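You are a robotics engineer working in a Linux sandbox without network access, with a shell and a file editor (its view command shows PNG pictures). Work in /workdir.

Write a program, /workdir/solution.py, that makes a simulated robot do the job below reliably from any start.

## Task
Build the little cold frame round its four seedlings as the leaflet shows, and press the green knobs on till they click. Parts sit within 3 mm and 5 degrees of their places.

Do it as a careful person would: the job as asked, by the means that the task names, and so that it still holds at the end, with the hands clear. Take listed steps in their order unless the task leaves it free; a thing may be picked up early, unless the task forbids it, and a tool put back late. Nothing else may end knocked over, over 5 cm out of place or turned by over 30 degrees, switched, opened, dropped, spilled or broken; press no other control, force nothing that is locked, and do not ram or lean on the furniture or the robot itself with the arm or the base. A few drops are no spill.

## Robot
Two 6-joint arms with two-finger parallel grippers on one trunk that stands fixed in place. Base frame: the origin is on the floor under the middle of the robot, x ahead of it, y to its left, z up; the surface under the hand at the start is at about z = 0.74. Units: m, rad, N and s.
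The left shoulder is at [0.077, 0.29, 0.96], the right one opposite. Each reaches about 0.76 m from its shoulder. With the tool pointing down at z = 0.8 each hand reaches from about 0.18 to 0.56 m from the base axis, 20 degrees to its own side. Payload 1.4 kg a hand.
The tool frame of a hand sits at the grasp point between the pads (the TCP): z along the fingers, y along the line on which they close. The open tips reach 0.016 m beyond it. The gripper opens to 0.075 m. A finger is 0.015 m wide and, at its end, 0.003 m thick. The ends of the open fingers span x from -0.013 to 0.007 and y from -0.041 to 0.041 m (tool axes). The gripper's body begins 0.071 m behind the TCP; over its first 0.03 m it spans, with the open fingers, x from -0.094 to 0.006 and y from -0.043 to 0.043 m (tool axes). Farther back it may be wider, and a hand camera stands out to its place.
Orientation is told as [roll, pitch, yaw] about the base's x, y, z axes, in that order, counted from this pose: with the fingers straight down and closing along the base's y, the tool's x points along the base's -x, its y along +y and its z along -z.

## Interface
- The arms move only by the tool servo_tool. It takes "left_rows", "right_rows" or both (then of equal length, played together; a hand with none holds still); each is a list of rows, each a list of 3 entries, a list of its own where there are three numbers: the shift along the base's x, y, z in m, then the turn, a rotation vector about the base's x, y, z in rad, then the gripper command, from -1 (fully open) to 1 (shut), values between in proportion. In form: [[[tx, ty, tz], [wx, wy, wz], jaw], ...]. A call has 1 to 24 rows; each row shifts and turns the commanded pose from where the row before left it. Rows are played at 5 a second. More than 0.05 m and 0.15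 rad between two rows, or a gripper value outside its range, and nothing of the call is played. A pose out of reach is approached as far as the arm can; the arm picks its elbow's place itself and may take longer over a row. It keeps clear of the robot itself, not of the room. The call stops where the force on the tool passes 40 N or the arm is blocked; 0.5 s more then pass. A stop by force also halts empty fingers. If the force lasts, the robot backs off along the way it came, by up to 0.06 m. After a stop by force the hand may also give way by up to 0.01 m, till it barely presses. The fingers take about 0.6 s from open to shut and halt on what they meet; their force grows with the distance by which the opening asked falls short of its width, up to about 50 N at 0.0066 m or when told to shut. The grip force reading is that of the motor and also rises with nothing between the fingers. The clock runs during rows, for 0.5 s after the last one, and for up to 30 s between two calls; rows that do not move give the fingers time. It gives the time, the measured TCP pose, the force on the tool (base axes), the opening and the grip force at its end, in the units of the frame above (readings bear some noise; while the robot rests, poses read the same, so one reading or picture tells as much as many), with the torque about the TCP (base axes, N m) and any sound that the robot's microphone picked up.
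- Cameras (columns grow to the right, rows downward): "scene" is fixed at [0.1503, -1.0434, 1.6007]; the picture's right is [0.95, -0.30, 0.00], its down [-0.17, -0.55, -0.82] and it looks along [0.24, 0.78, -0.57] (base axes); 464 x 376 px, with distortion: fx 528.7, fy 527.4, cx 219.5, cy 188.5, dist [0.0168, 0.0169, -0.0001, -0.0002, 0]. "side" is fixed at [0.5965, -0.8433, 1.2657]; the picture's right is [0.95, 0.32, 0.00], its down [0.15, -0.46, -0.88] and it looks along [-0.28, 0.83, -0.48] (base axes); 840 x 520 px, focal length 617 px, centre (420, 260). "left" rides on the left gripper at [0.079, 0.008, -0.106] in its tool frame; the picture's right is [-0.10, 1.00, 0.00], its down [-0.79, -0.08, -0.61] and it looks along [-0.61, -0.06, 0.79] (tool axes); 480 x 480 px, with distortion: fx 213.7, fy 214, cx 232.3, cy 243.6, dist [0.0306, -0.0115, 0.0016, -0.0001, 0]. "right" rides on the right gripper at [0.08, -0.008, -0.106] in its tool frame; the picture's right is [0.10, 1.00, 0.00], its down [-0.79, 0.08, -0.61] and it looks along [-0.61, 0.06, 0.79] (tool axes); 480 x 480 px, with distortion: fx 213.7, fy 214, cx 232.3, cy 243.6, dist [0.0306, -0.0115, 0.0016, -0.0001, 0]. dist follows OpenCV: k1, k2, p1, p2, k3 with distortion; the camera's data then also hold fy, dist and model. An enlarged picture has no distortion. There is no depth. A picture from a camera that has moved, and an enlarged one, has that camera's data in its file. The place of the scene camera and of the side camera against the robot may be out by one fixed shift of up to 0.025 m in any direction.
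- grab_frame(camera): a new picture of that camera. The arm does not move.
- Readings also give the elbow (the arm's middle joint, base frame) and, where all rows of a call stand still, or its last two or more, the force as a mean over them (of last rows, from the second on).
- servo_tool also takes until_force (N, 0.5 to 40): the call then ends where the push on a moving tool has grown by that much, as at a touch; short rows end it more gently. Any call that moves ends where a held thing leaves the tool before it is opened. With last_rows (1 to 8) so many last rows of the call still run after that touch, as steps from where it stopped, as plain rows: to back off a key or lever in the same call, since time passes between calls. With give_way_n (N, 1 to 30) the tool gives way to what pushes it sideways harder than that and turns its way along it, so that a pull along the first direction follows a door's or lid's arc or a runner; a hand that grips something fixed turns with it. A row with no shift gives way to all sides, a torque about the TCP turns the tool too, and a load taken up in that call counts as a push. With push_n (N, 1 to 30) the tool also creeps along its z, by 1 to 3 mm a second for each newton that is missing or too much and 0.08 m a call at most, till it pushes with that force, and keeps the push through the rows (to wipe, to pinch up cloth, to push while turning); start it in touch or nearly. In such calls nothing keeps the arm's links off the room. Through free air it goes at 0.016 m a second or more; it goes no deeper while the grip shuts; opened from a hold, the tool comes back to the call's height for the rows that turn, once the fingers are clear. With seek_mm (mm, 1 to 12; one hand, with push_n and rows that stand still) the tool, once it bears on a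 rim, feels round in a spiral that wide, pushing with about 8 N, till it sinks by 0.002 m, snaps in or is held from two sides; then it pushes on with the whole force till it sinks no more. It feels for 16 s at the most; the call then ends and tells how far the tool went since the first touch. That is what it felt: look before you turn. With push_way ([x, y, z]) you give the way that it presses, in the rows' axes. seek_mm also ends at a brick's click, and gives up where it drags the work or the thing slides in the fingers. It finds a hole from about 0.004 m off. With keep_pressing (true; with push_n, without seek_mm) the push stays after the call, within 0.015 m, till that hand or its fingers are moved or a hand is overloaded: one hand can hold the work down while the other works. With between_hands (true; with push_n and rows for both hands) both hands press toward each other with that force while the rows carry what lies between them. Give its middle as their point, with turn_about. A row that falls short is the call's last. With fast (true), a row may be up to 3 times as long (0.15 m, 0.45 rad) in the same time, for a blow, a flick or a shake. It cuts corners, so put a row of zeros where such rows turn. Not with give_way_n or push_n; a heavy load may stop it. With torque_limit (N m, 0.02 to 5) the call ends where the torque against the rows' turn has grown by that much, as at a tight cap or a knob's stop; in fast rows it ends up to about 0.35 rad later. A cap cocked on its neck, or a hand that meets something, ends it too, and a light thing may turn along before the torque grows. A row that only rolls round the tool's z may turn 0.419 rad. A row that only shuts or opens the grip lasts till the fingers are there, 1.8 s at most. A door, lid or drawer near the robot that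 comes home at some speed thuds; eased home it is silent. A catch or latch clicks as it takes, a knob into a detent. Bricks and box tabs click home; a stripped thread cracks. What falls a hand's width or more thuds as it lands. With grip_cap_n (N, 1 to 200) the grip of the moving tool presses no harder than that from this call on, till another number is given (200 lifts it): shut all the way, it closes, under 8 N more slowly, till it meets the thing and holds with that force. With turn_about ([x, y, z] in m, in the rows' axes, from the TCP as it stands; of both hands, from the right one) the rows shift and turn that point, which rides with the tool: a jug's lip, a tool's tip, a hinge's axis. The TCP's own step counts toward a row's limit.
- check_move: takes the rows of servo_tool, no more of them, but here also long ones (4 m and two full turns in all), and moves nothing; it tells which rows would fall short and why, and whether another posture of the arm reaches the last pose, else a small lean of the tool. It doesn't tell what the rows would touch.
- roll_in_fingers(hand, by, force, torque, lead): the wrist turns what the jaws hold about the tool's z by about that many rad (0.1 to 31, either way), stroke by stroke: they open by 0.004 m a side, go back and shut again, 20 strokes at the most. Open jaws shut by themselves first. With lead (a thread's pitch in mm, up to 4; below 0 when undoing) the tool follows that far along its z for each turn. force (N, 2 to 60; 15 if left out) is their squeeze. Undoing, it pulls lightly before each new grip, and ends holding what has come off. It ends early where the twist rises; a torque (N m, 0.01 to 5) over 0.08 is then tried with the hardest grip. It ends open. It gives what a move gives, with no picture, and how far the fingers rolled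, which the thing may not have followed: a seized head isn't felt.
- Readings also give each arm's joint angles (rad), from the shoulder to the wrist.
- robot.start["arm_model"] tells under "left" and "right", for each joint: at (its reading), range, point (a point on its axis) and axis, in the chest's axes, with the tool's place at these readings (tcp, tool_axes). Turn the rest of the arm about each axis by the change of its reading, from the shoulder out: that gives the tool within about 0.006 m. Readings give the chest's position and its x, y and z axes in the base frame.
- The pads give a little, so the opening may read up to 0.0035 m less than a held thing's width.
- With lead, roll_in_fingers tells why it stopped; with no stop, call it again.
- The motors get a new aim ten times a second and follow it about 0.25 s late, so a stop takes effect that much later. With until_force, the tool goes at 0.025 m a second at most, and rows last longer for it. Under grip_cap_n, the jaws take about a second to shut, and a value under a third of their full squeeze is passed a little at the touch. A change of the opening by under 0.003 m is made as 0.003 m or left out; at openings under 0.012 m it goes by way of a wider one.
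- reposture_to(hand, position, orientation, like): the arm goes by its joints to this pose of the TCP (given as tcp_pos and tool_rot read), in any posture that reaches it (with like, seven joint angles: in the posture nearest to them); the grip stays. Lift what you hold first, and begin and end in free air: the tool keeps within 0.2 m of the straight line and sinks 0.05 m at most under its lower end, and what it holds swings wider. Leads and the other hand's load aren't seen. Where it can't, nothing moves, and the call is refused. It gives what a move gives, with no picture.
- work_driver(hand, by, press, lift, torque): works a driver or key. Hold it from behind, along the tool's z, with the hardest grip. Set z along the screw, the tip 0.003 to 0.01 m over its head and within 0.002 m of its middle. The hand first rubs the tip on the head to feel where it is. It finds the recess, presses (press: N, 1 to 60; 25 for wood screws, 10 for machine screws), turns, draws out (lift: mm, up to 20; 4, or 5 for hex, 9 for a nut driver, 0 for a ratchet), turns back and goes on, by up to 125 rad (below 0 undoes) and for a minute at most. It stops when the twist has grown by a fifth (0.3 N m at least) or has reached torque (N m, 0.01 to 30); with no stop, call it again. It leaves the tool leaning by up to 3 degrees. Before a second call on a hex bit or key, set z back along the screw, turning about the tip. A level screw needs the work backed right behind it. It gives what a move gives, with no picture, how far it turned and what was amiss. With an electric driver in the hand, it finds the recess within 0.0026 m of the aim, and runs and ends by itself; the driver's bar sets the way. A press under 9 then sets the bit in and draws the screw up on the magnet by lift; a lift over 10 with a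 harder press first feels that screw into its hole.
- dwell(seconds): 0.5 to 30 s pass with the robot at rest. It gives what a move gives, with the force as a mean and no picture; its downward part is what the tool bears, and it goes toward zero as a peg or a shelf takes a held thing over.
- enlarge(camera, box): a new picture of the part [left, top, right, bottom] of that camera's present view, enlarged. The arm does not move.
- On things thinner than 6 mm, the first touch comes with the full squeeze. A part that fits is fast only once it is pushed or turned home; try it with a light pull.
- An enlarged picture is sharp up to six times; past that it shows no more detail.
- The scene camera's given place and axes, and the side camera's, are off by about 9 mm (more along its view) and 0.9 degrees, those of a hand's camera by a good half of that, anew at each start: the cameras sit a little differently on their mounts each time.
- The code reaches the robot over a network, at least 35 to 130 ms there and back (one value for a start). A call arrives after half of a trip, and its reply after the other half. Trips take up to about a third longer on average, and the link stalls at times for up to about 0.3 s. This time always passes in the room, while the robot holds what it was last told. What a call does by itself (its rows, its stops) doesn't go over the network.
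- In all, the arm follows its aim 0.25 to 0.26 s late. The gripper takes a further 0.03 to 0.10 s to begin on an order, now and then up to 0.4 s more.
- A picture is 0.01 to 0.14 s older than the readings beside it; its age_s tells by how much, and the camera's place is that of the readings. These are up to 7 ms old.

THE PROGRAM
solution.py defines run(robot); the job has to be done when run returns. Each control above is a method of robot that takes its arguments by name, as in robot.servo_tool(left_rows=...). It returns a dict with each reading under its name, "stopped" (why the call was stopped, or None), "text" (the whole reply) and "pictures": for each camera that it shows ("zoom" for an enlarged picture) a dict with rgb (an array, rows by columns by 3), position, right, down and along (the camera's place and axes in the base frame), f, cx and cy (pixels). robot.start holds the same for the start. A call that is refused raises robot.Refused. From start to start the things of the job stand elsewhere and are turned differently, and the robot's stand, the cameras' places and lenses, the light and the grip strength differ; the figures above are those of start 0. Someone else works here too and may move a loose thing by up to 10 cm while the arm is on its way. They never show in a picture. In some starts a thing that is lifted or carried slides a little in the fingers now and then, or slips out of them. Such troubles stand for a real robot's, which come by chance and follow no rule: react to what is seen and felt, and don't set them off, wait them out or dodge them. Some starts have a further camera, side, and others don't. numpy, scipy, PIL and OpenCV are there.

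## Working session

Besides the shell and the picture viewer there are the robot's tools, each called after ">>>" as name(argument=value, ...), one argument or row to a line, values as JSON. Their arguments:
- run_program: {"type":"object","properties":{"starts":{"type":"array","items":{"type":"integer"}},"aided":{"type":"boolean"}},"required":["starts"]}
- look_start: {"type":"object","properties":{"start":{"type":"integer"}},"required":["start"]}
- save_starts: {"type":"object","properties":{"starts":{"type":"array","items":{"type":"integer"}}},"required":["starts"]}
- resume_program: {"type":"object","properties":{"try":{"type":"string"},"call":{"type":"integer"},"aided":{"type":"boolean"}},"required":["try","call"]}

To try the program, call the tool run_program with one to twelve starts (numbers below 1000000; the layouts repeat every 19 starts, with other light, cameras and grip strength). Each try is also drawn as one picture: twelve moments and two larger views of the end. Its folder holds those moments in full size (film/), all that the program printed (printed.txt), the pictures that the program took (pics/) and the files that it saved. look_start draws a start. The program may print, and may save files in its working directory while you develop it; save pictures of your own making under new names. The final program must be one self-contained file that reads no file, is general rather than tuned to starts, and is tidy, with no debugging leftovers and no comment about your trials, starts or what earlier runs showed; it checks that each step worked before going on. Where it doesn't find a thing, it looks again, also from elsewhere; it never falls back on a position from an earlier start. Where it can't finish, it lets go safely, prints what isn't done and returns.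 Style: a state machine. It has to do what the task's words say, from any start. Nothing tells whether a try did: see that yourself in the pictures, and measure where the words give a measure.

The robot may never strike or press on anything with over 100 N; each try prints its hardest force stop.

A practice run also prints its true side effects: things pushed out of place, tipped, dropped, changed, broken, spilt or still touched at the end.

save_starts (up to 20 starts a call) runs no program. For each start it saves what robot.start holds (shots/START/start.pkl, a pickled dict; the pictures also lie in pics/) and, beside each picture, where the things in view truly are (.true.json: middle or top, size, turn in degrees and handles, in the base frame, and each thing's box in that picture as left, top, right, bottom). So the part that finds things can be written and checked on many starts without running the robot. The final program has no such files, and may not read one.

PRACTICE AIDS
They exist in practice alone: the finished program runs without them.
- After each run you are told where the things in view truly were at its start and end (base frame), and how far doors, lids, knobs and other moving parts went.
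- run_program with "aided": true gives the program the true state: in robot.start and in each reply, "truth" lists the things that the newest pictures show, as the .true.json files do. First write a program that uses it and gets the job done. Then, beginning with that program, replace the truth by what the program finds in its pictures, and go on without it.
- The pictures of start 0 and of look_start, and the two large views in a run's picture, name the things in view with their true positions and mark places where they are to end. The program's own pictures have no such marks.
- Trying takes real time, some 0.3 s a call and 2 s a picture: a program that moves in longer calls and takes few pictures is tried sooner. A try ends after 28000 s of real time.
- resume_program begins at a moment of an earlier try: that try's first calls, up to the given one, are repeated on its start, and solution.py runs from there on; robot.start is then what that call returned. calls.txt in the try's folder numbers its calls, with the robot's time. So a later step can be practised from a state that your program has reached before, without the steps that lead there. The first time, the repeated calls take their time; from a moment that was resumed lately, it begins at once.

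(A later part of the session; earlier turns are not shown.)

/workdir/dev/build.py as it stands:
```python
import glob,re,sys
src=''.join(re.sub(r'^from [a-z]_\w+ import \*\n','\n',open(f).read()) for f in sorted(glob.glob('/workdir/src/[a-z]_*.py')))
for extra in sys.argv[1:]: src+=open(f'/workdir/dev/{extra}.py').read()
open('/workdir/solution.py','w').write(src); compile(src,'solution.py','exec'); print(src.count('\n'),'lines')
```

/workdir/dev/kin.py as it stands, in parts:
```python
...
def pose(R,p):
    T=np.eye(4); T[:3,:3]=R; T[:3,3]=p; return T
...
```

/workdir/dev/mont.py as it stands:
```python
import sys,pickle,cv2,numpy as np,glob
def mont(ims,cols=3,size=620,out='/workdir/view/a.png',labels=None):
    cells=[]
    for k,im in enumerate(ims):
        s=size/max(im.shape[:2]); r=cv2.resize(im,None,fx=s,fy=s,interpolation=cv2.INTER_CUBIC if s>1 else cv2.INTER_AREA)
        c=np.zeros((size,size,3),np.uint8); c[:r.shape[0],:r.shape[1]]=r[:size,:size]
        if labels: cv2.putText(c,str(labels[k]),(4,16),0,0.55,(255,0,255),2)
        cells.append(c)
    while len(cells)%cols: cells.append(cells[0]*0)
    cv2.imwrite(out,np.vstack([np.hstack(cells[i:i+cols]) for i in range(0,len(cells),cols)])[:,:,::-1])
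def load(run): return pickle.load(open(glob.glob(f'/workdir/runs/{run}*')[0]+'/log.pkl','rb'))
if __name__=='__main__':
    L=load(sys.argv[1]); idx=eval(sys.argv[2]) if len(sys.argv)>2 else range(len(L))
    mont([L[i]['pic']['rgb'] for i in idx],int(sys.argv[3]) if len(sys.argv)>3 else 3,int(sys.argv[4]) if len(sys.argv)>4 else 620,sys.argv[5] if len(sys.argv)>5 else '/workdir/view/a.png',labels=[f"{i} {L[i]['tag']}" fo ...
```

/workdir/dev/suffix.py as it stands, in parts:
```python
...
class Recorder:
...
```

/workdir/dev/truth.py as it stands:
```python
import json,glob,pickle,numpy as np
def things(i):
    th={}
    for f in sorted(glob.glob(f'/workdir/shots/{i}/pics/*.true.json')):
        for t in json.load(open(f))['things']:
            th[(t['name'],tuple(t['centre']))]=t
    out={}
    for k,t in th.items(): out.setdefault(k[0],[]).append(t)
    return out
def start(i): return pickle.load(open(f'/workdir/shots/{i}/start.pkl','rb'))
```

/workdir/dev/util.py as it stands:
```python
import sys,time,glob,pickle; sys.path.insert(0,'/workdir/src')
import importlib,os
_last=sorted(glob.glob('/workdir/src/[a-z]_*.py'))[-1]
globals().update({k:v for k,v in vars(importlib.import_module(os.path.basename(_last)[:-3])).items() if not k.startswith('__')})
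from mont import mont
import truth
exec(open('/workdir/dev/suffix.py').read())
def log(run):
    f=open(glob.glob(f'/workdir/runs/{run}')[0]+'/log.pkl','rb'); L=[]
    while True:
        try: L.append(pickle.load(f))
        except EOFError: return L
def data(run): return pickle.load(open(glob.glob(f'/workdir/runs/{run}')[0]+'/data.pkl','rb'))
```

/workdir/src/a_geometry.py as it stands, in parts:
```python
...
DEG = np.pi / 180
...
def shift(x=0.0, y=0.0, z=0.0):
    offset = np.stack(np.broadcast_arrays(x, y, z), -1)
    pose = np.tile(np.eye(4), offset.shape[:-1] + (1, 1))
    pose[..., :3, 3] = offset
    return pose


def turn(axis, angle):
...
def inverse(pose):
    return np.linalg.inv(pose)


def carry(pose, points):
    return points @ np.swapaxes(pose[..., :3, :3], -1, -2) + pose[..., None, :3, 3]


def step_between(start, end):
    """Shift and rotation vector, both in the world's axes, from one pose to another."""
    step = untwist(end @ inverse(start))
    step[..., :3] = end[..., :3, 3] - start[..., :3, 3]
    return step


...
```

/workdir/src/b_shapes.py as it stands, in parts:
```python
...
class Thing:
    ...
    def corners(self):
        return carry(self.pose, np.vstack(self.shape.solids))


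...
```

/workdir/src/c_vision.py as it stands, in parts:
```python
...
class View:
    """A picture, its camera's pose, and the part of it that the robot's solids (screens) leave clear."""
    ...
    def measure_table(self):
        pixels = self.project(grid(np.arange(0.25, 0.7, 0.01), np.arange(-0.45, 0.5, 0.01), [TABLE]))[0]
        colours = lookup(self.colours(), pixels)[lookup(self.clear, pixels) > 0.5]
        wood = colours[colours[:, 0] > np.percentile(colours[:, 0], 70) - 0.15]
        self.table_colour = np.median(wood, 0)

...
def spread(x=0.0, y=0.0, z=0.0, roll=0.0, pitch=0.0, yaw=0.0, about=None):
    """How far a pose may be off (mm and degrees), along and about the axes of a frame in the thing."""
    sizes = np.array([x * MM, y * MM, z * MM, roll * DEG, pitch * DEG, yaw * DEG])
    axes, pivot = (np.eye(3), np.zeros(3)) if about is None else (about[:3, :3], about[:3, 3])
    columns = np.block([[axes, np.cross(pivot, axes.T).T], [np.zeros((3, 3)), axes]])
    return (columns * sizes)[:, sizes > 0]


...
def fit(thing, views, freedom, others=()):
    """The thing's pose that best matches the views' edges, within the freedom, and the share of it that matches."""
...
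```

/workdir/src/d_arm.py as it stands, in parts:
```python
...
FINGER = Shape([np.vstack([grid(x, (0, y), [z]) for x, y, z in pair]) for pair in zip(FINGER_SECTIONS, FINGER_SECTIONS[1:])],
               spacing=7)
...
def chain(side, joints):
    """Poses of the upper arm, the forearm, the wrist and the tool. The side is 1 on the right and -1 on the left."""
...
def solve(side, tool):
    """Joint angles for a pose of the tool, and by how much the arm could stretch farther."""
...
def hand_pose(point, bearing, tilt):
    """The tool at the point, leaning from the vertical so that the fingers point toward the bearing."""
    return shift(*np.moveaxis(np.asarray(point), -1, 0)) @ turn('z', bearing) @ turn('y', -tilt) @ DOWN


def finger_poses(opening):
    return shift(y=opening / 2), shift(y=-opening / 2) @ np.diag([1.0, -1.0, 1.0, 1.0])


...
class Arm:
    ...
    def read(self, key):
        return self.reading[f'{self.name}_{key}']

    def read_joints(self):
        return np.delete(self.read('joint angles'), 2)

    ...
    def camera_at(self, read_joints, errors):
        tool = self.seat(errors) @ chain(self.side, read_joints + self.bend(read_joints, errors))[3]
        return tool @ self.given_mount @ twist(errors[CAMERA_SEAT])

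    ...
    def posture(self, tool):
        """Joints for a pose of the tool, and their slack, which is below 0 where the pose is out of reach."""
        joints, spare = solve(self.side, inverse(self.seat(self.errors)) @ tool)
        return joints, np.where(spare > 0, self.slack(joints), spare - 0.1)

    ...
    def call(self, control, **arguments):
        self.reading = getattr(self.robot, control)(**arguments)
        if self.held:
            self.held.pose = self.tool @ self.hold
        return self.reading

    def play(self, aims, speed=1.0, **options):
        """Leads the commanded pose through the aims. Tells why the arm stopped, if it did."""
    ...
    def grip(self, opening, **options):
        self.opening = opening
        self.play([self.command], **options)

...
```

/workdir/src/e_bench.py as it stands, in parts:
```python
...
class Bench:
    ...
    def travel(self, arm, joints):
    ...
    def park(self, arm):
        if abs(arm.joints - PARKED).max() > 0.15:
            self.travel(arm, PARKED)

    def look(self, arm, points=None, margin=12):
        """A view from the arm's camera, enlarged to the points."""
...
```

View /workdir/view/a.png

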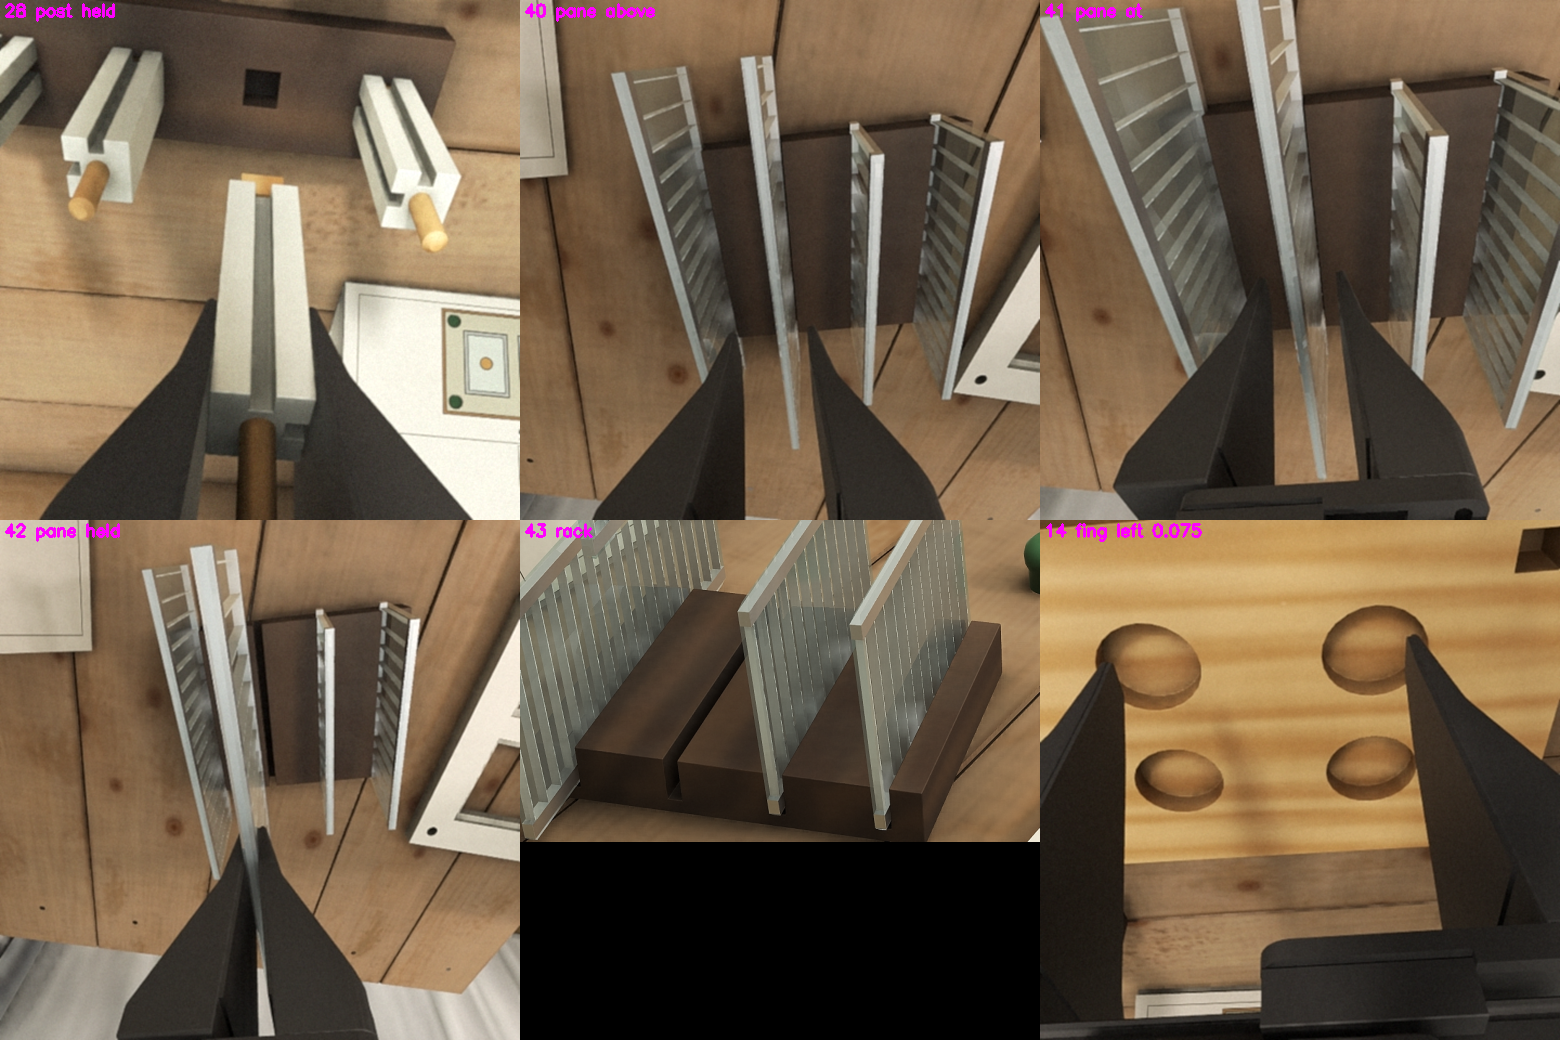

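```bash
cd /workdir/dev; cat > x_fine.py <<'E'


def run(robot):
    robot = Recorder(robot); b = Bench(robot); out = []
    base = [t for t in robot.start['truth'] if t['name'] == 'frame base'][0]
    b.base = Thing('base', shift(*base['centre'][:2], .762) @ turn('z', base['yaw'] * DEG))
    left, arm = b.arms
    b.park(arm); arm = left
    b.things = [b.base]
    arm.grip(0.0)
    p = b.base.pose[:3, 3]; bearing = np.arctan2(p[1] - .3, p[0] - .06)
    q, sl = arm.posture(hand_pose(np.r_[p[:2], .86], bearing, 0.25)); print(q, sl)
    b.travel(arm, q)
    q0 = solve(arm.side, arm.command)[0]
    seq = [.012, .014, .016, .018, .02] + list(np.arange(.018, -.0101, -.002)) + [-.009, -.008, -.007, -.005, -.003, -.001, 0, .001, .002, .003, .004, .014, -.006, .014, .015, .016]
    for s in seq:
        arm.play([chain(arm.side, q0 + s * np.array([1, 1, -1, 1, 1, 1]))[3]])
        v = b.look(arm, b.base.corners(), 25)
        out.append((s, arm.read_joints(), v.picture, arm.read('wrist_force'), arm.read('tcp_pos')))
    pickle.dump(out, open('data.pkl', 'wb'))
    def show(tag, r):
        print(tag, r['stopped'], r['clock'], np.array(r['left_tcp_pos']) * 1000, r['left_wrist_force'])
    def rows(dz, n, **kw):
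        show(f'dz {dz}x{n} {kw}', arm.call('servo_tool', left_rows=[[[0, 0, dz], [0, 0, 0], 1]] * n, **kw))
    rows(-.02, 2); rows(-.004, 20, until_force=6); rows(0, 1); rows(0, 3)
    for _ in range(5): rows(-.002, 1)
    for _ in range(10): rows(.002, 1)
    rows(-.003, 12, until_force=12); print(arm.reading['text'][:600]); rows(0, 1); rows(.02, 1)
    rows(-.003, 12, push_n=8); rows(0, 1); rows(.03, 2)
E
python build.py suffix x_fine
```

```text
987 lines
```

>>> run_program(
  starts=[0,2],
  aided=true,
)

```text
start 0: the program ran to its end; ended at 65 s after 100 calls; force stops 0; side effects: none; picture: runs/010_start0/film.png
truly, at the start (base frame, m): frame base middle [0.434, 0.069, 0.751], turned -81.0 degrees; potted seedling middle [0.565, -0.408, 0.776], turned 4.0 degrees; potted seedling middle [0.555, -0.266, 0.776], turned 143.0 degrees; potted seedling middle [0.723, -0.251, 0.776], turned -22.0 degrees; potted seedling middle [0.365, -0.383, 0.776], turned 34.0 degrees; corner post middle [0.425, -0.125, 0.814], turned -166.0 degrees; corner post middle [0.438, -0.179, 0.814], turned 104.0 degrees; corner post middle [0.452, -0.234, 0.814], turned -166.0 degrees; corner post middle [0.466, -0.288, 0.814], turned 104.0 degrees; short pane middle [0.516, 0.361, 0.791], turned -91.0 degrees; short pane middle [0.556, 0.36, 0.791], turned -91.0 degrees; long pane middle [0.596, 0.36, 0.791], turned -91.0 degrees; long pane middle [0.636, 0.359, 0.791], turned -91.0 degrees; top frame middle [0.354, 0.36, 0.748], turned -88.0 degrees; frame lid middle [0.301, -0.135, 0.755], turned -85.0 degrees; frame lid middle [0.317, -0.232, 0.755], turned -85.0 degrees
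truly, at the end (base frame, m): frame base middle [0.434, 0.069, 0.751], turned -81.0 degrees; potted seedling middle [0.565, -0.408, 0.776], turned 4.0 degrees; potted seedling middle [0.555, -0.266, 0.776], turned 143.0 degrees; potted seedling middle [0.723, -0.251, 0.776], turned -22.0 degrees; potted seedling middle [0.365, -0.383, 0.776], turned 34.0 degrees; corner post middle [0.425, -0.125, 0.814], turned -166.0 degrees; corner post middle [0.438, -0.179, 0.814], turned 104.0 degrees; corner post middle [0.452, -0.234, 0.814], turned -166.0 degrees; corner post middle [0.466, -0.288, 0.814], turned 104.0 degrees; short pane middle [0.516, 0.361, 0.791], turned -91.0 degrees; short pane middle [0.556, 0.36, 0.791], turned -91.0 degrees; long pane middle [0.596, 0.36, 0.791], turned -91.0 degrees; long pane middle [0.636, 0.359, 0.791], turned -91.0 degrees; top frame middle [0.354, 0.36, 0.748], turned -88.0 degrees; frame lid middle [0.301, -0.135, 0.755], turned -85.0 degrees; frame lid middle [0.317, -0.232, 0.755], turned -85.0 degrees
30928285808
dz -0.02x2 {} None 39.5 [430.8  63.4 818.6] [0.3, 0.2, 0.2]
dz -0.004x20 {'until_force': 6} stopped in row 13 (left hand): the force on the tool changed by as much as was asked; the commanded pose now lies on the row's line, as far along as the tool got 42.6 [430.8  63.7 778.3] [-0.5, 0.5, 3.4]
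dz 0x1 {} None 43.4 [430.8  63.7 778.3] [0.3, -0.3, 3.0]
dz 0x3 {} None 44.6 [430.8  63.7 778.3] [0.7, 0.5, 2.7]
dz -0.002x1 {} None 45.4 [430.9  64.1 777.9] [-2.1, 0.2, 3.4]
dz -0.002x1 {} None 46.2 [430.5  64.1 777.6] [-0.8, 0.9, 4.3]
dz -0.002x1 {} None 47.0 [430.6  64.5 777.1] [-1.3, 0.7, 8.9]
dz -0.002x1 {} None 47.8 [430.6  64.5 776.7] [-1.2, -0.3, 13.2]
dz -0.002x1 {} None 48.6 [430.4  64.4 776.5] [-0.1, -0.6, 16.0]
dz 0.002x1 {} None 49.4 [430.5  64.3 776.9] [0.0, 1.2, 13.7]
dz 0.002x1 {} None 50.2 [430.8  64.  777.3] [-2.6, 1.5, 8.3]
dz 0.002x1 {} None 51.0 [431.1  64.3 777.6] [-0.2, -0.4, 7.5]
dz 0.002x1 {} None 51.8 [431.1  64.1 778.1] [-0.6, -0.7, 5.8]
dz 0.002x1 {} None 52.6 [431.2  64.2 778.3] [-0.1, 0.8, 1.8]
dz 0.002x1 {} None 53.5 [430.5  64.1 779.2] [0.7, -1.4, -0.5]
dz 0.002x1 {} None 54.2 [431.   64.4 781.4] [1.0, -0.5, -0.1]
dz 0.002x1 {} None 55.1 [430.5  64.3 782.3] [-0.1, 0.4, -0.6]
dz 0.002x1 {} None 55.9 [430.   64.3 784.2] [-0.6, 0.2, -0.7]
dz 0.002x1 {} None 56.7 [430.8  63.5 787.1] [0.6, -0.9, 0.2]
dz -0.003x12 {'until_force': 12} stopped in row 8 (left hand): the force on the tool changed by as much as was asked; the commanded pose now lies on the row's line, as far along as the tool got 58.9 [430.7  64.4 778.2] [0.8, -0.2, 4.6]
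clock: 58.9
left_tcp_pos: [0.4307, 0.0644, 0.7782]
left_tool_rot: [0.009, -0.232, -0.555]
left_wrist_force: [0.8, -0.2, 4.6]
left_ft_torque: [-0.02, 0.05, 0.01]
left_width: 0.0
left_grasp_force: 38.5
left_joint angles: [0.569, 0.787, 0.0, 1.538, 0.585, 1.583, 0.014]
left_elbow: [0.2339, 0.1881, 1.146]
right_tcp_pos: [0.2875, -0.4473, 1.0443]
right_tool_rot: [-0.091, -0.168, 0.002]
right_wrist_force: [0.1, 1.2, 0.5]
right_ft_torque: [0.03, 0.05, -0.03]
right_width: 0.0751
right_grasp_force: 0.1
right_joint angles: [-0.497, -0.005, 0.0, 1.56, 1.396, 1.571, -0.492]
right_elbow: [0.077, -0.309, 1.
dz 0x1 {} None 59.7 [430.7  64.4 778.2] [0.2, -0.3, 5.0]
dz 0.02x1 {} None 60.5 [430.1  64.5 793.8] [0.3, -0.3, -1.2]
dz -0.003x12 {'push_n': 8} None 63.5 [431.4  63.8 776.4] [-0.5, 0.1, 16.1]
dz 0x1 {} None 64.3 [431.4  63.8 776.4] [-0.5, 0.0, 16.0]
dz 0.03x2 {} None 65.3 [429.2  64.  825.3] [1.0, -0.2, -0.6]

start 2: the program ran to its end; ended at 63 s after 100 calls; force stops 0; side effects: none; picture: runs/010_start2/film.png
truly, at the start (base frame, m): frame base middle [0.355, 0.015, 0.751], turned -91.0 degrees; potted seedling middle [0.616, -0.165, 0.776], turned 34.0 degrees; potted seedling middle [0.415, -0.152, 0.776], turned 13.0 degrees; potted seedling middle [0.361, -0.423, 0.776], turned 114.0 degrees; potted seedling middle [0.385, -0.286, 0.776], turned -63.0 degrees; corner post middle [0.496, -0.118, 0.814], turned 179.0 degrees; corner post middle [0.495, -0.174, 0.814], turned 89.0 degrees; corner post middle [0.494, -0.23, 0.814], turned 179.0 degrees; corner post middle [0.494, -0.286, 0.814], turned 89.0 degrees; short pane middle [0.426, 0.301, 0.791], turned -73.0 degrees; short pane middle [0.465, 0.312, 0.791], turned -73.0 degrees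; long pane middle [0.503, 0.324, 0.791], turned -73.0 degrees; long pane middle [0.541, 0.335, 0.791], turned -73.0 degrees; top frame middle [0.275, 0.298, 0.748], turned -89.0 degrees; frame lid middle [0.277, -0.185, 0.755], turned -91.0 degrees; frame lid middle [0.283, -0.312, 0.755], turned -97.0 degrees
truly, at the end (base frame, m): frame base middle [0.355, 0.015, 0.751], turned -91.0 degrees; potted seedling middle [0.616, -0.165, 0.776], turned 34.0 degrees; potted seedling middle [0.415, -0.152, 0.776], turned 13.0 degrees; potted seedling middle [0.361, -0.423, 0.776], turned 114.0 degrees; potted seedling middle [0.385, -0.286, 0.776], turned -63.0 degrees; corner post middle [0.496, -0.118, 0.814], turned 179.0 degrees; corner post middle [0.495, -0.174, 0.814], turned 89.0 degrees; corner post middle [0.494, -0.23, 0.814], turned 179.0 degrees; corner post middle [0.494, -0.286, 0.814], turned 89.0 degrees; short pane middle [0.426, 0.301, 0.791], turned -73.0 degrees; short pane middle [0.465, 0.312, 0.791], turned -73.0 degrees; long pane middle [0.503, 0.324, 0.791], turned -73.0 degrees; long pane middle [0.541, 0.335, 0.791], turned -73.0 degrees; top frame middle [0.275, 0.298, 0.748], turned -89.0 degrees; frame lid middle [0.277, -0.185, 0.755], turned -91.0 degrees; frame lid middle [0.283, -0.312, 0.755], turned -97.0 degrees
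9665122
dz -0.02x2 {} None 37.9 [350.8  10.6 819.5] [0.7, -0.3, 0.1]
dz -0.004x20 {'until_force': 6} stopped in row 12 (left hand): the force on the tool changed by as much as was asked; the commanded pose now lies on the row's line, as far along as the tool got 40.9 [350.4  11.5 780.6] [1.0, -1.8, 4.7]
dz 0x1 {} None 41.6 [350.4  11.6 780.6] [1.0, -1.1, 3.6]
dz 0x3 {} None 42.8 [350.4  11.6 780.6] [1.4, -0.6, 3.6]
dz -0.002x1 {} None 43.6 [350.4  11.8 780. ] [0.0, -0.8, 4.5]
dz -0.002x1 {} None 44.4 [350.3  11.9 779.6] [-0.9, -0.5, 9.2]
dz -0.002x1 {} None 45.1 [350.5  12.1 779.2] [-2.7, 0.7, 12.2]
dz -0.002x1 {} None 45.9 [350.4  12.2 778.7] [-0.9, 1.2, 14.2]
dz -0.002x1 {} None 46.7 [350.3  12.4 778.1] [-2.8, 0.4, 18.0]
dz 0.002x1 {} None 47.5 [350.5  12.4 778.4] [-3.8, 0.8, 15.3]
dz 0.002x1 {} None 48.2 [350.6  12.1 779. ] [-2.2, 1.2, 11.2]
dz 0.002x1 {} None 49.0 [350.4  12.  779.7] [-1.6, -2.0, 10.9]
dz 0.002x1 {} None 49.8 [350.6  11.9 780.2] [-0.9, -1.2, 8.3]
dz 0.002x1 {} None 50.5 [350.5  11.8 780.5] [0.4, 0.0, 4.8]
dz 0.002x1 {} None 51.3 [350.6  11.7 780.9] [1.5, -1.7, 3.9]
dz 0.002x1 {} None 52.1 [350.3  11.8 781.7] [0.5, -0.3, -0.1]
dz 0.002x1 {} None 52.9 [350.7  11.1 783.5] [1.1, -2.1, -0.9]
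dz 0.002x1 {} None 53.6 [350.3  11.5 785. ] [-0.6, -0.4, -1.6]
dz 0.002x1 {} None 54.4 [350.9  11.6 786.1] [0.5, 0.0, -0.9]
dz -0.003x12 {'until_force': 12} stopped in row 7 (left hand): the force on the tool changed by as much as was asked; the commanded pose now lies on the row's line, as far along as the tool got 56.4 [350.1  11.9 780.5] [0.2, 0.2, 5.0]
clock: 56.4
left_tcp_pos: [0.3501, 0.0119, 0.7805]
left_tool_rot: [0.007, -0.234, -0.765]
left_wrist_force: [0.2, 0.2, 5.0]
left_ft_torque: [0.02, 0.04, 0.01]
left_width: 0.0
left_grasp_force: 38.6
left_joint angles: [0.784, 0.682, 0.0, 1.719, 0.506, 1.581, 0.019]
left_elbow: [0.192, 0.1682, 1.1651]
right_tcp_pos: [0.2901, -0.4482, 1.0452]
right_tool_rot: [-0.096, -0.169, 0.0]
right_wrist_force: [0.7, -0.1, -0.5]
right_ft_torque: [0.0, 0.04, 0.01]
right_width: 0.075
right_grasp_force: 0.2
right_joint angles: [-0.494, 0.003, 0.0, 1.55, 1.395, 1.576, -0.487]
right_elbow: [0.0781, -0.3102, 1.224]
dz 0x1 {} None 57.1 [350.3  12.1 780.5] [-0.7, -0.5, 5.0]
dz 0.02x1 {} None 57.9 [351.6  13.1 798.1] [-0.4, 1.3, -1.1]
dz -0.003x12 {'push_n': 8} None 60.9 [352.8  11.4 778.8] [-0.1, 0.1, 18.1]
dz 0x1 {} None 61.7 [352.8  11.4 778.8] [0.3, -1.1, 17.5]
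dz 0.03x2 {} None 62.6 [348.6  17.  829.8] [0.4, -0.2, -1.3]
```

```bash
cd /workdir/dev; cat > m6.py <<'E'
from util import *
np.set_printoptions(precision=1,suppress=True,linewidth=190)
for s in (0,2):
    D=data(f'010_start{s}'); L=log(f'010_start{s}'); b=Bench(type('R',(),dict(start=L[0][2]))); arm=b.arms[0]
    sg=np.array([1,1,-1,1,1,1]); seen=[]
    for k,(c,q,p,f,tcp) in enumerate(D):
        pose=arm.camera_at(q,arm.errors); arm.reading=dict(L[0][2]); 
        scr=[carry(chain(-1,q)[3]@fp,sd) for fp in finger_poses(0) for sd in FINGER.solids]
        v=View(p,pose,scr)
        if k==0:
            v.measure_table(); t=[t for t in L[0][2]['truth'] if t['name']=='frame base'][0]
            B=shift(*t['centre'][:2],.762)@turn('z',t['yaw']*DEG); B,sh=fit(Thing('base',B),[v],spread(12,12,12,3,3,3))
        B,sh=fit(Thing('base',B),[v],spread(3,3,3,1,1,1)); B,sh=fit(Thing('base',B),[v],spread(3,3,3,1,1,1))
        seen.append(inverse(pose)@B)
    B0=arm.camera_at(D[0][1],arm.errors)@seen[0]
    print('start',s,sh)
    for (c,q,p,f,tcp),S in zip(D,seen):
        tool=B0@inverse(S)@inverse(arm.given_mount); qq=solve(-1,tool)[0]
        if s==0 or c in(.02,-.01): print('%5.1f'%(c*1e3),'read',(q-D[0][1])*sg*1e3+12,'cam',(qq-D[0][1])*sg*1e3+12,'tcp diff',(tool[:3,3]-chain(-1,q)[3][:3,3])*1e3)
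E
python m6.py
```

```text
start 0 0.9783784286013716
 12.0 read [12. 12. 12. 12. 12. 12.] cam [12. 12. 12. 12. 12. 12.] tcp diff [0. 0. 0.]
 14.0 read [12. 12. 12. 12. 12. 12.] cam [12.  11.9 11.9 11.9 11.9 11.9] tcp diff [ 0.  0. -0.]
 16.0 read [13. 12. 12. 12. 12. 13.] cam [14.8 12.1 11.2 12.2 11.9 13.1] tcp diff [-0.7 -0.5 -0.3]
 18.0 read [13. 12. 12. 12. 12. 13.] cam [14.8 12.1 11.1 12.1 11.9 13.1] tcp diff [-0.7 -0.5 -0.3]
 20.0 read [20. 14. 12. 12. 19. 20.] cam [21.3 13.9 11.5 11.4 19.2 21.7] tcp diff [-0.3 -0.5 -0.1]
 18.0 read [19. 14. 12. 12. 19. 20.] cam [21.2 13.6 11.  11.1 19.3 21.6] tcp diff [-0.6 -0.8 -0.1]
 16.0 read [17. 14. 11. 10. 19. 20.] cam [21.1 13.7  8.4 10.6 19.3 21.6] tcp diff [-1.8 -1.  -0.5]
 14.0 read [15. 14. 11. 10. 19. 20.] cam [21.2 13.9  8.9 11.2 19.1 21.7] tcp diff [-2.3 -1.8 -0.5]
 12.0 read [17. 12. 11. 10. 19. 20.] cam [21.1 13.7  8.6 10.9 19.1 21.5] tcp diff [-2.  -1.  -1.3]
 10.0 read [15. 14. 12. 12. 19. 20.] cam [21.1 13.8 11.1 11.5 19.1 21.6] tcp diff [-1.6 -2.2 -0.1]
  8.0 read [13. 12. 12. 12. 17. 20.] cam [20.3 13.7 10.9 11.4 19.3 21.7] tcp diff [-1.9 -2.3 -1. ]
  6.0 read [10. 11.  5.  7. 12. 13.] cam [15.4 11.3  5.8  8.  12.3 14.9] tcp diff [-1.3 -2.   0.1]
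  4.0 read [ 8.  7.  5.  7. 12. 13.] cam [14.9  9.2  5.3  7.9 12.  14.8] tcp diff [-2.  -2.4 -0.8]
  2.0 read [ 7.  7.  5.  7. 10. 13.] cam [12.2  8.8  5.8  8.2 12.2 14.6] tcp diff [-1.3 -1.6 -0.6]
  0.0 read [ 1.  2. -2. -0.  5.  5.] cam [ 6.7  3.9 -1.   2.2  7.2  6.1] tcp diff [-1.5 -1.6 -0.6]
 -2.0 read [ 0.  2. -2. -0.  5.  5.] cam [ 5.7  3.7 -1.   2.2  7.4  5.5] tcp diff [-1.4 -1.6 -0.5]
 -4.0 read [ 0.  2. -2. -0.  5.  5.] cam [ 5.7  3.7 -1.   2.2  7.4  5.5] tcp diff [-1.4 -1.6 -0.5]
 -6.0 read [-2.  2. -2. -0.  5.  3.] cam [ 4.4  3.7 -1.   2.3  7.2  4.2] tcp diff [-1.7 -1.9 -0.5]
 -8.0 read [-6. -3. -7. -5.  1. -2.] cam [ 1.3 -0.7 -5.4 -2.9  3.2 -1. ] tcp diff [-1.7 -2.3 -0.6]
-10.0 read [ -7.  -7. -12. -11.  -2.  -2.] cam [ -1.2  -5.  -10.2  -7.6   1.1  -2. ] tcp diff [-1.4 -1.5 -0.4]
 -9.0 read [ -7.  -7. -12. -11.  -2.  -2.] cam [ -1.2  -4.9 -10.1  -7.5   1.1  -2. ] tcp diff [-1.4 -1.5 -0.4]
 -8.0 read [ -7.  -7. -12. -11.  -2.  -2.] cam [ -1.2  -5.  -10.1  -7.6   1.1  -2. ] tcp diff [-1.4 -1.5 -0.4]
 -7.0 read [ -6.  -7. -12. -11.  -1.  -2.] cam [ -1.4  -5.  -10.1  -7.4   0.7  -2.2] tcp diff [-1.3 -1.2 -0.4]
 -5.0 read [-2. -7. -7. -7. -1. -2.] cam [-1.3 -4.8 -3.8 -4.1  0.8 -2.1] tcp diff [ 0.  -0.1 -0.2]
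 -3.0 read [-2. -5. -5. -7. -1. -2.] cam [-1.2 -4.8 -3.8 -4.   0.9 -1.9] tcp diff [-0.3  0.1  0.2]
 -1.0 read [ 0. -7. -9. -7. -1. -2.] cam [-0.6 -4.9 -6.8 -4.2  1.1 -1.7] tcp diff [ 0.1  0.6 -0.4]
  0.0 read [  0.  -7. -10.  -7.  -1.  -2.] cam [-0.1 -5.  -8.  -4.6  0.8 -1.9] tcp diff [ 0.   0.4 -0.3]
  1.0 read [  0.  -7. -10.  -7.  -1.  -2.] cam [-0.1 -5.  -8.  -4.6  0.8 -1.8] tcp diff [ 0.   0.4 -0.3]
  2.0 read [  3.  -5. -10.  -7.  -1.   1.] cam [ 2.8 -5.2 -9.  -5.4  0.8  0.5] tcp diff [0.2 0.4 0.3]
  3.0 read [5. 5. 7. 5. 5. 5.] cam [6.2 7.4 5.7 7.  6.3 6.4] tcp diff [-1.2  0.3 -1.4]
  4.0 read [7. 7. 4. 5. 5. 6.] cam [7.1 7.2 4.1 6.7 6.  6.1] tcp diff [-0.3  0.3 -0.1]
 14.0 read [17.  9.  7.  7. 15. 19.] cam [18.5  8.9  6.6  6.9 14.3 19.1] tcp diff [-0.5 -0.6 -0.1]
 -6.0 read [-2. -3. -9. -5.  1.  0.] cam [ 3.8 -1.6 -8.  -4.6  3.7  1.2] tcp diff [-1.1 -1.8 -0.3]
 14.0 read [15. 11.  9.  7. 12. 10.] cam [16.   9.5  8.4  6.8 11.   9.8] tcp diff [-0.3 -0.5  0.5]
 15.0 read [17. 19. 25. 17. 15. 13.] cam [18.  18.5 22.9 17.6 15.5 14.1] tcp diff [-0.8  0.1 -0.3]
 16.0 read [19. 19. 23. 17. 15. 15.] cam [19.2 18.3 22.6 17.4 15.5 15.2] tcp diff [-0.1  0.1  0.2]
start 2 0.9750275803051816
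 20.0 read [16. 24. 28. 24. 17. 15.] cam [14.9 24.1 28.6 25.1 17.8 16.3] tcp diff [0.3 0.4 0.1]
```

```bash
cd /workdir/dev; cat >> m6.py <<'E'
    print('----')
    T0=chain(-1,D[0][1])[3]; a=D[0][1][0]*-1; R=turn('z',-a)[:3,:3]
    for (c,q,p,f,tcp),S in zip(D,seen):
        tool=B0@inverse(S)@inverse(arm.given_mount); cmd=chain(-1,D[0][1]+(c-.012)*sg)[3]
        g=lambda T:(step_between(T0,T).reshape(2,3)@R.T).ravel()*1e3
        print('> %5.1f'%(c*1e3),'cmd',g(cmd),'read-cmd',g(chain(-1,q)[3])-g(cmd),'true-cmd',g(tool)-g(cmd))
E
python m6.py | grep '^>' | cut -c3- | sed 's/  */ /g'
```

```text
 12.0 cmd [ 0. 0. 0. 0. -0. -0.] read-cmd [0. 0. 0. 0. 0. 0.] true-cmd [0. 0. 0. 0. 0. 0.]
 14.0 cmd [-0.1 -0.6 -0.3 1.5 2. 0.4] read-cmd [ 0.1 0.6 0.3 -1.5 -2. -0.4] true-cmd [ 0.1 0.6 0.3 -1.5 -2.1 -0.5]
 16.0 cmd [-0.1 -1.3 -0.7 3. 3.9 0.8] read-cmd [ 0.1 0.8 0.7 -3.2 -4. -0.9] true-cmd [-0.2 -0. 0.4 -3.3 -2.9 -2.5]
 18.0 cmd [-0.2 -1.9 -1. 4.5 5.9 1.2] read-cmd [ 0.2 1.4 1. -4.7 -5.9 -1.3] true-cmd [-0.1 0.6 0.8 -4.8 -4.8 -2.9]
 20.0 cmd [-0.3 -2.5 -1.4 6. 7.9 1.6] read-cmd [ 0.1 -0.2 0.6 -1. -6. -0.2] true-cmd [ 0.1 -0.8 0.5 -1.3 -6.2 0.3]
 18.0 cmd [-0.2 -1.9 -1. 4.5 5.9 1.2] read-cmd [ 0. -0.4 0.2 0.5 -4. 1.2] true-cmd [-0. -1.3 0.1 0.4 -4.3 0.7]
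 16.0 cmd [-0.1 -1.3 -0.7 3. 3.9 0.8] read-cmd [ 0.1 -0.1 -0.4 2. -3.1 3.6] true-cmd [-0.8 -1.9 -0.9 1.9 -0.2 1.1]
 14.0 cmd [-0.1 -0.6 -0.3 1.5 2. 0.4] read-cmd [ 0. 0.1 -0.7 3.4 -1.1 6. ] true-cmd [-0.9 -2.6 -1.2 3.2 2. 1.5]
 12.0 cmd [ 0. 0. 0. 0. -0. -0.] read-cmd [ 0.2 -1.4 -0.2 4.9 -1.1 4.4] true-cmd [-1. -3.3 -1.6 4.7 3.9 1.8]
 10.0 cmd [ 0.1 0.6 0.4 -1.5 -2. -0.4] read-cmd [-0.3 -1.1 -1.2 6.4 3.9 6.8] true-cmd [-0.4 -3.9 -1.3 6.1 4.1 2.2]
 8.0 cmd [ 0.1 1.3 0.7 -2.9 -4. -0.8] read-cmd [-0.1 -1.2 -0.7 5.9 3.9 8.8] true-cmd [-0.5 -4.1 -1.7 7.8 6. 3.6]
 6.0 cmd [ 0.2 1.9 1.1 -4.4 -6. -1.3] read-cmd [-1.1 -1.1 -2.4 4.1 7. 4.2] true-cmd [-1.1 -3.5 -2.3 4. 7.5 0.8]
 4.0 cmd [ 0.3 2.5 1.4 -5.8 -8. -1.7] read-cmd [-0.7 -0.8 -1. 5.6 5. 6.7] true-cmd [-1.1 -3.9 -1.9 5.2 7.8 1.5]
 2.0 cmd [ 0.3 3.2 1.8 -7.3 -10. -2.1] read-cmd [-0.8 -1.4 -1.4 5.1 7. 7.6] true-cmd [-1. -3.4 -2. 6.8 9.3 4.4]
 0.0 cmd [ 0.4 3.8 2.1 -8.7 -12. -2.5] read-cmd [-0.8 0.2 -1.4 3.6 4. 5.1] true-cmd [-1.2 -2. -1.9 5.4 7.1 1. ]
 -2.0 cmd [ 0.4 4.4 2.5 -10.1 -14. -3. ] read-cmd [-0.9 -0. -1.7 5. 6. 6.5] true-cmd [-1.2 -2.2 -2.2 7.2 8.9 1.8]
 -4.0 cmd [ 0.5 5.1 2.8 -11.5 -16.1 -3.4] read-cmd [-0.9 -0.7 -2.1 6.4 8.1 6.9] true-cmd [-1.3 -2.8 -2.6 8.6 11. 2.3]
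 -6.0 cmd [ 0.6 5.7 3.2 -12.9 -18.1 -3.9] read-cmd [-1. -0.3 -2.4 8.3 10.1 7.4] true-cmd [-1.4 -2.8 -2.9 10.1 13.1 2.7]
 -8.0 cmd [ 0.6 6.4 3.5 -14.3 -20.2 -4.3] read-cmd [-0.9 0.3 -1.9 7.1 7.1 6. ] true-cmd [-1.2 -2.6 -2.5 9. 10.1 0.2]
-10.0 cmd [ 0.7 7. 3.9 -15.7 -22.2 -4.7] read-cmd [-0.7 -0.4 -1.8 5.7 4.1 6.7] true-cmd [-1.1 -2.4 -2.2 8.6 7.8 1.8]
 -9.0 cmd [ 0.6 6.7 3.7 -15. -21.2 -4.5] read-cmd [-0.6 -0. -1.6 5. 3.1 6.5] true-cmd [-1.1 -2.1 -2. 7.9 6.8 1.6]
 -8.0 cmd [ 0.6 6.4 3.5 -14.3 -20.2 -4.3] read-cmd [-0.6 0.3 -1.4 4.3 2.1 6.3] true-cmd [-1. -1.7 -1.8 7.2 5.8 1.3]
 -7.0 cmd [ 0.6 6. 3.3 -13.6 -19.1 -4.1] read-cmd [-0.6 0.3 -1.2 4.6 1.1 5.3] true-cmd [-1. -1.4 -1.6 6.1 4.8 0.9]
 -5.0 cmd [ 0.5 5.4 3. -12.2 -17.1 -3.6] read-cmd [ 0.1 -0.8 0.4 3.2 -1.9 0.9] true-cmd [ 0.1 -0.8 0.2 4.8 0.1 0.5]
 -3.0 cmd [ 0.5 4.8 2.6 -10.8 -15.1 -3.2] read-cmd [ 0.6 -0.1 0.4 1.8 -4. 0.4] true-cmd [ 0.2 -0.2 0.6 3.6 -2. 0.1]
 -1.0 cmd [ 0.4 4.1 2.3 -9.4 -13. -2.8] read-cmd [-0.4 -0.4 0.5 0.3 -4. -2. ] true-cmd [-0.7 0.2 0.2 2.2 -1.2 -0.6]
 0.0 cmd [ 0.4 3.8 2.1 -8.7 -12. -2.5] read-cmd [-0.7 -0.1 0.5 -0.4 -4. -2.2] true-cmd [-0.9 0.2 0.1 1.2 -1.6 -1.5]
 1.0 cmd [ 0.4 3.5 1.9 -8. -11. -2.3] read-cmd [-0.7 0.2 0.6 -1.1 -5. -2.4] true-cmd [-0.8 0.6 0.3 0.5 -2.6 -1.7]
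 2.0 cmd [ 0.3 3.2 1.8 -7.3 -10. -2.1] read-cmd [-0.8 -0.9 -0. -2.6 -4. -2.7] true-cmd [-0.9 -0.5 0.3 -0.7 -3.6 -2.5]
 3.0 cmd [ 0.3 2.9 1.6 -6.5 -9. -1.9] read-cmd [ 0.6 -0.6 0.2 1.5 0. 0.4] true-cmd [-0.6 -1. -1.2 2.3 5.8 0.9]
 4.0 cmd [ 0.3 2.5 1.4 -5.8 -8. -1.7] read-cmd [-0.5 -1.2 -1.3 0.5 4. -0.8] true-cmd [-0.9 -1.1 -1.4 1.4 5.8 -0.6]
 14.0 cmd [-0.1 -0.6 -0.3 1.5 2. 0.4] read-cmd [ 0. -1.4 0.4 -0.2 -5.1 2.1] true-cmd [-0.1 -2.1 0.3 -0.9 -4.8 0.5]
 -6.0 cmd [ 0.6 5.7 3.2 -12.9 -18.1 -3.9] read-cmd [-1.5 -0.9 -2.1 5.2 7.1 3.6] true-cmd [-1.4 -3. -2.4 7.5 8. -0.4]
 14.0 cmd [-0.1 -0.6 -0.3 1.5 2. 0.4] read-cmd [ 0.5 -0.6 0.1 -1. -5. -5.4] true-cmd [ 0.5 -1.2 0.6 -1.9 -6.1 -6.8]
 15.0 cmd [-0.1 -1. -0.5 2.2 3. 0.6] read-cmd [ 2.2 -0.8 0.9 0.5 -4. -3.9] true-cmd [ 1.5 -1.2 0.5 0.7 -1.8 -3.8]
 16.0 cmd [-0.1 -1.3 -0.7 3. 3.9 0.8] read-cmd [ 1.6 -1.5 0.5 -0.7 -3. -4.2] true-cmd [ 1.5 -1.4 0.7 -0.3 -2.9 -4. ]
 12.0 cmd [ 0. 0. 0. -0. 0. 0.] read-cmd [0. 0. 0. 0. 0. 0.] true-cmd [-0. -0. 0. -0. -0. -0.]
 14.0 cmd [-0. -0.6 -0.3 1.5 2. 0.4] read-cmd [ 0. 0.2 0.3 -3.4 -2. -0.9] true-cmd [ 0. 0.6 0.3 -1. -2.2 -0.3]
 16.0 cmd [-0.1 -1.2 -0.6 2.9 3.9 0.8] read-cmd [-0.4 0.8 -0.1 -4.9 -2.9 -1.3] true-cmd [-0.6 1.1 -0.1 -2.6 -2.3 -0.7]
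 18.0 cmd [-0.1 -1.7 -0.9 4.4 5.9 1.2] read-cmd [ 0.1 0.6 -0.1 -6.4 -4.9 -3.7] true-cmd [-0.7 1.4 -0.2 -4.2 -3.3 -1.9]
 20.0 cmd [-0.1 -2.3 -1.2 5.9 7.9 1.7] read-cmd [ 1.2 1.4 0.4 -1.8 0.1 -1.6] true-cmd [ 1.1 1.9 0.5 -1.3 0.7 1.1]
 18.0 cmd [-0.1 -1.7 -0.9 4.4 5.9 1.2] read-cmd [ 0.6 1.6 -0. -0.3 3. 0.8] true-cmd [ 0.3 1.3 -0.4 0.1 4.9 1.3]
 16.0 cmd [-0.1 -1.2 -0.6 2.9 3.9 0.8] read-cmd [-2.3 1.5 -1. -0.7 6. 2.8] true-cmd [-2.6 0.6 -1.6 1.7 7.7 1.6]
 14.0 cmd [-0. -0.6 -0.3 1.5 2. 0.4] read-cmd [-2.4 1.3 -1.3 2.7 8. 3.7] true-cmd [-2.6 0. -1.9 3.2 9.2 2. ]
 12.0 cmd [ 0. 0. 0. -0. 0. 0.] read-cmd [-1.8 0.9 -1.1 2.7 8. 2.7] true-cmd [-2.4 -0.3 -2. 4.8 10.9 1.8]
 10.0 cmd [ 0. 0.6 0.3 -1.5 -2. -0.4] read-cmd [-1.8 0.3 -1.4 4.1 10. 3.1] true-cmd [-2.4 -0.9 -2.3 6.3 13. 2.2]
 8.0 cmd [ 0.1 1.2 0.6 -2.9 -4. -0.8] read-cmd [-1.5 0.5 -1.5 5.6 11. 5.5] true-cmd [-1.6 -0.7 -2. 7.8 12.7 3.2]
 6.0 cmd [ 0.1 1.7 0.9 -4.4 -6. -1.3] read-cmd [-1.4 1.5 -0.7 4.1 6. 2. ] true-cmd [-1.9 0.4 -1.6 7.5 8.8 0.7]
 4.0 cmd [ 0.1 2.3 1.2 -5.8 -8. -1.7] read-cmd [-1.8 2.8 -1.3 6.5 9.1 2.5] true-cmd [-2.1 1.4 -2.1 9.6 11.2 1.5]
 2.0 cmd [ 0.2 2.9 1.5 -7.2 -10. -2.1] read-cmd [-1.5 2.2 -1.3 7.9 10.1 3. ] true-cmd [-1.9 0.9 -2.2 11.1 12.3 2. ]
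 0.0 cmd [ 0.2 3.5 1.8 -8.6 -12. -2.6] read-cmd [-1.4 2.5 -0.6 7.5 5.1 5.9] true-cmd [-2.4 1.8 -1.9 11. 8.8 5.7]
 -2.0 cmd [ 0.2 4. 2.1 -10. -14. -3. ] read-cmd [-1.8 3.6 -1.1 8.9 8.1 10.4] true-cmd [-2.6 1.9 -2.4 12.5 11.7 7.1]
 -4.0 cmd [ 0.2 4.6 2.4 -11.4 -16.1 -3.4] read-cmd [-1.8 3.9 -1.4 10.8 10.2 10.9] true-cmd [-2.7 2. -2.7 14. 13.3 8.3]
 -6.0 cmd [ 0.3 5.2 2.7 -12.8 -18.1 -3.9] read-cmd [-2.3 3.1 -2.6 11. 10.2 7.9] true-cmd [-2.6 1.1 -3.3 13.8 11.8 5.5]
 -8.0 cmd [ 0.3 5.8 3.1 -14.2 -20.2 -4.3] read-cmd [-2.1 2.9 -2.1 11.9 10.2 7.2] true-cmd [-2.5 1.6 -2.8 15.8 11.6 6. ]
-10.0 cmd [ 0.3 6.3 3.4 -15.6 -22.2 -4.8] read-cmd [-2. 3.1 -2.1 13.6 11.3 8.7] true-cmd [-2.5 1.7 -3.1 17. 13.6 6.4]
 -9.0 cmd [ 0.3 6.1 3.2 -14.9 -21.2 -4.6] read-cmd [-1.8 2.6 -2. 12.9 10.3 6.4] true-cmd [-2.2 2.1 -2.7 16.4 11.9 6.1]
 -8.0 cmd [ 0.3 5.8 3.1 -14.2 -20.2 -4.3] read-cmd [-1.8 2.9 -1.9 12.2 9.2 6.2] true-cmd [-2.2 2.3 -2.6 15.7 10.8 5.9]
 -7.0 cmd [ 0.3 5.5 2.9 -13.5 -19.1 -4.1] read-cmd [-1.7 3.2 -1.7 11.5 8.2 6. ] true-cmd [-2.2 2.6 -2.4 15. 9.7 5.7]
 -5.0 cmd [ 0.2 4.9 2.6 -12.1 -17.1 -3.7] read-cmd [-2.4 3.3 -1.8 10.1 7.2 4.5] true-cmd [-2.6 3.1 -2.8 13.7 8.3 5.2]
 -3.0 cmd [ 0.2 4.3 2.3 -10.7 -15.1 -3.2] read-cmd [-2.3 3.1 -1.5 8.7 5.1 2.1] true-cmd [-2.7 3.7 -2.6 12.3 6.9 4.8]
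 -1.0 cmd [ 0.2 3.7 2. -9.3 -13. -2.8] read-cmd [-1.7 2.9 -1.1 7.3 2.1 -0.3] true-cmd [-2.5 3.9 -2.1 10.6 4.1 3.4]
 0.0 cmd [ 0.2 3.5 1.8 -8.6 -12. -2.6] read-cmd [-0.2 2.5 -0.5 7.5 0.1 -2.3] true-cmd [-0.3 3.7 -0.3 10.1 -1.6 1.7]
 1.0 cmd [ 0.2 3.2 1.7 -7.9 -11. -2.3] read-cmd [ 0. 2.4 0.5 6.6 -2.9 -2.6] true-cmd [-0.4 3.2 -0.1 9.4 -2.1 -0.3]
 2.0 cmd [ 0.2 2.9 1.5 -7.2 -10. -2.1] read-cmd [ 0. 1.8 0.6 5.9 -3.9 -4.8] true-cmd [-0.3 2.8 0.1 8.5 -3. -1.3]
 3.0 cmd [ 0.1 2.6 1.4 -6.5 -9. -1.9] read-cmd [ 0.1 2.1 0.8 5.2 -4.9 -5. ] true-cmd [-0.3 3. 0.2 7.8 -4.2 -1.5]
 4.0 cmd [ 0.1 2.3 1.2 -5.8 -8. -1.7] read-cmd [ 1.8 2.2 0.9 3.2 -5. -0.4] true-cmd [ 1. 3.1 0.2 5.7 -2.7 3.6]
 14.0 cmd [-0. -0.6 -0.3 1.5 2. 0.4] read-cmd [ 1.2 1.6 0.6 1.9 -1. -0.6] true-cmd [ 0.9 2.2 0.5 2. -0.5 1.3]
 -6.0 cmd [ 0.3 5.2 2.7 -12.8 -18.1 -3.9] read-cmd [-0.5 0.5 -0.9 10. 11.2 1.7] true-cmd [-0.6 -0.3 -1.7 13.6 12.1 0.9]
 14.0 cmd [-0. -0.6 -0.3 1.5 2. 0.4] read-cmd [ 0.6 1.3 1.3 0.2 -2.9 -6.2] true-cmd [ 0.1 2.2 1.3 1. -2.4 -3.5]
 15.0 cmd [-0.1 -0.9 -0.5 2.2 3. 0.6] read-cmd [ 0.6 1.6 1.4 -0.5 -3.9 -6.4] true-cmd [ 0.2 2.4 1.5 0.3 -3.3 -3.7]
 16.0 cmd [-0.1 -1.2 -0.6 2.9 3.9 0.8] read-cmd [ 0.8 2.1 0.1 2.4 -1.9 -1.6] true-cmd [ 0.2 2.3 0.1 3.9 -0.6 0. ]
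```

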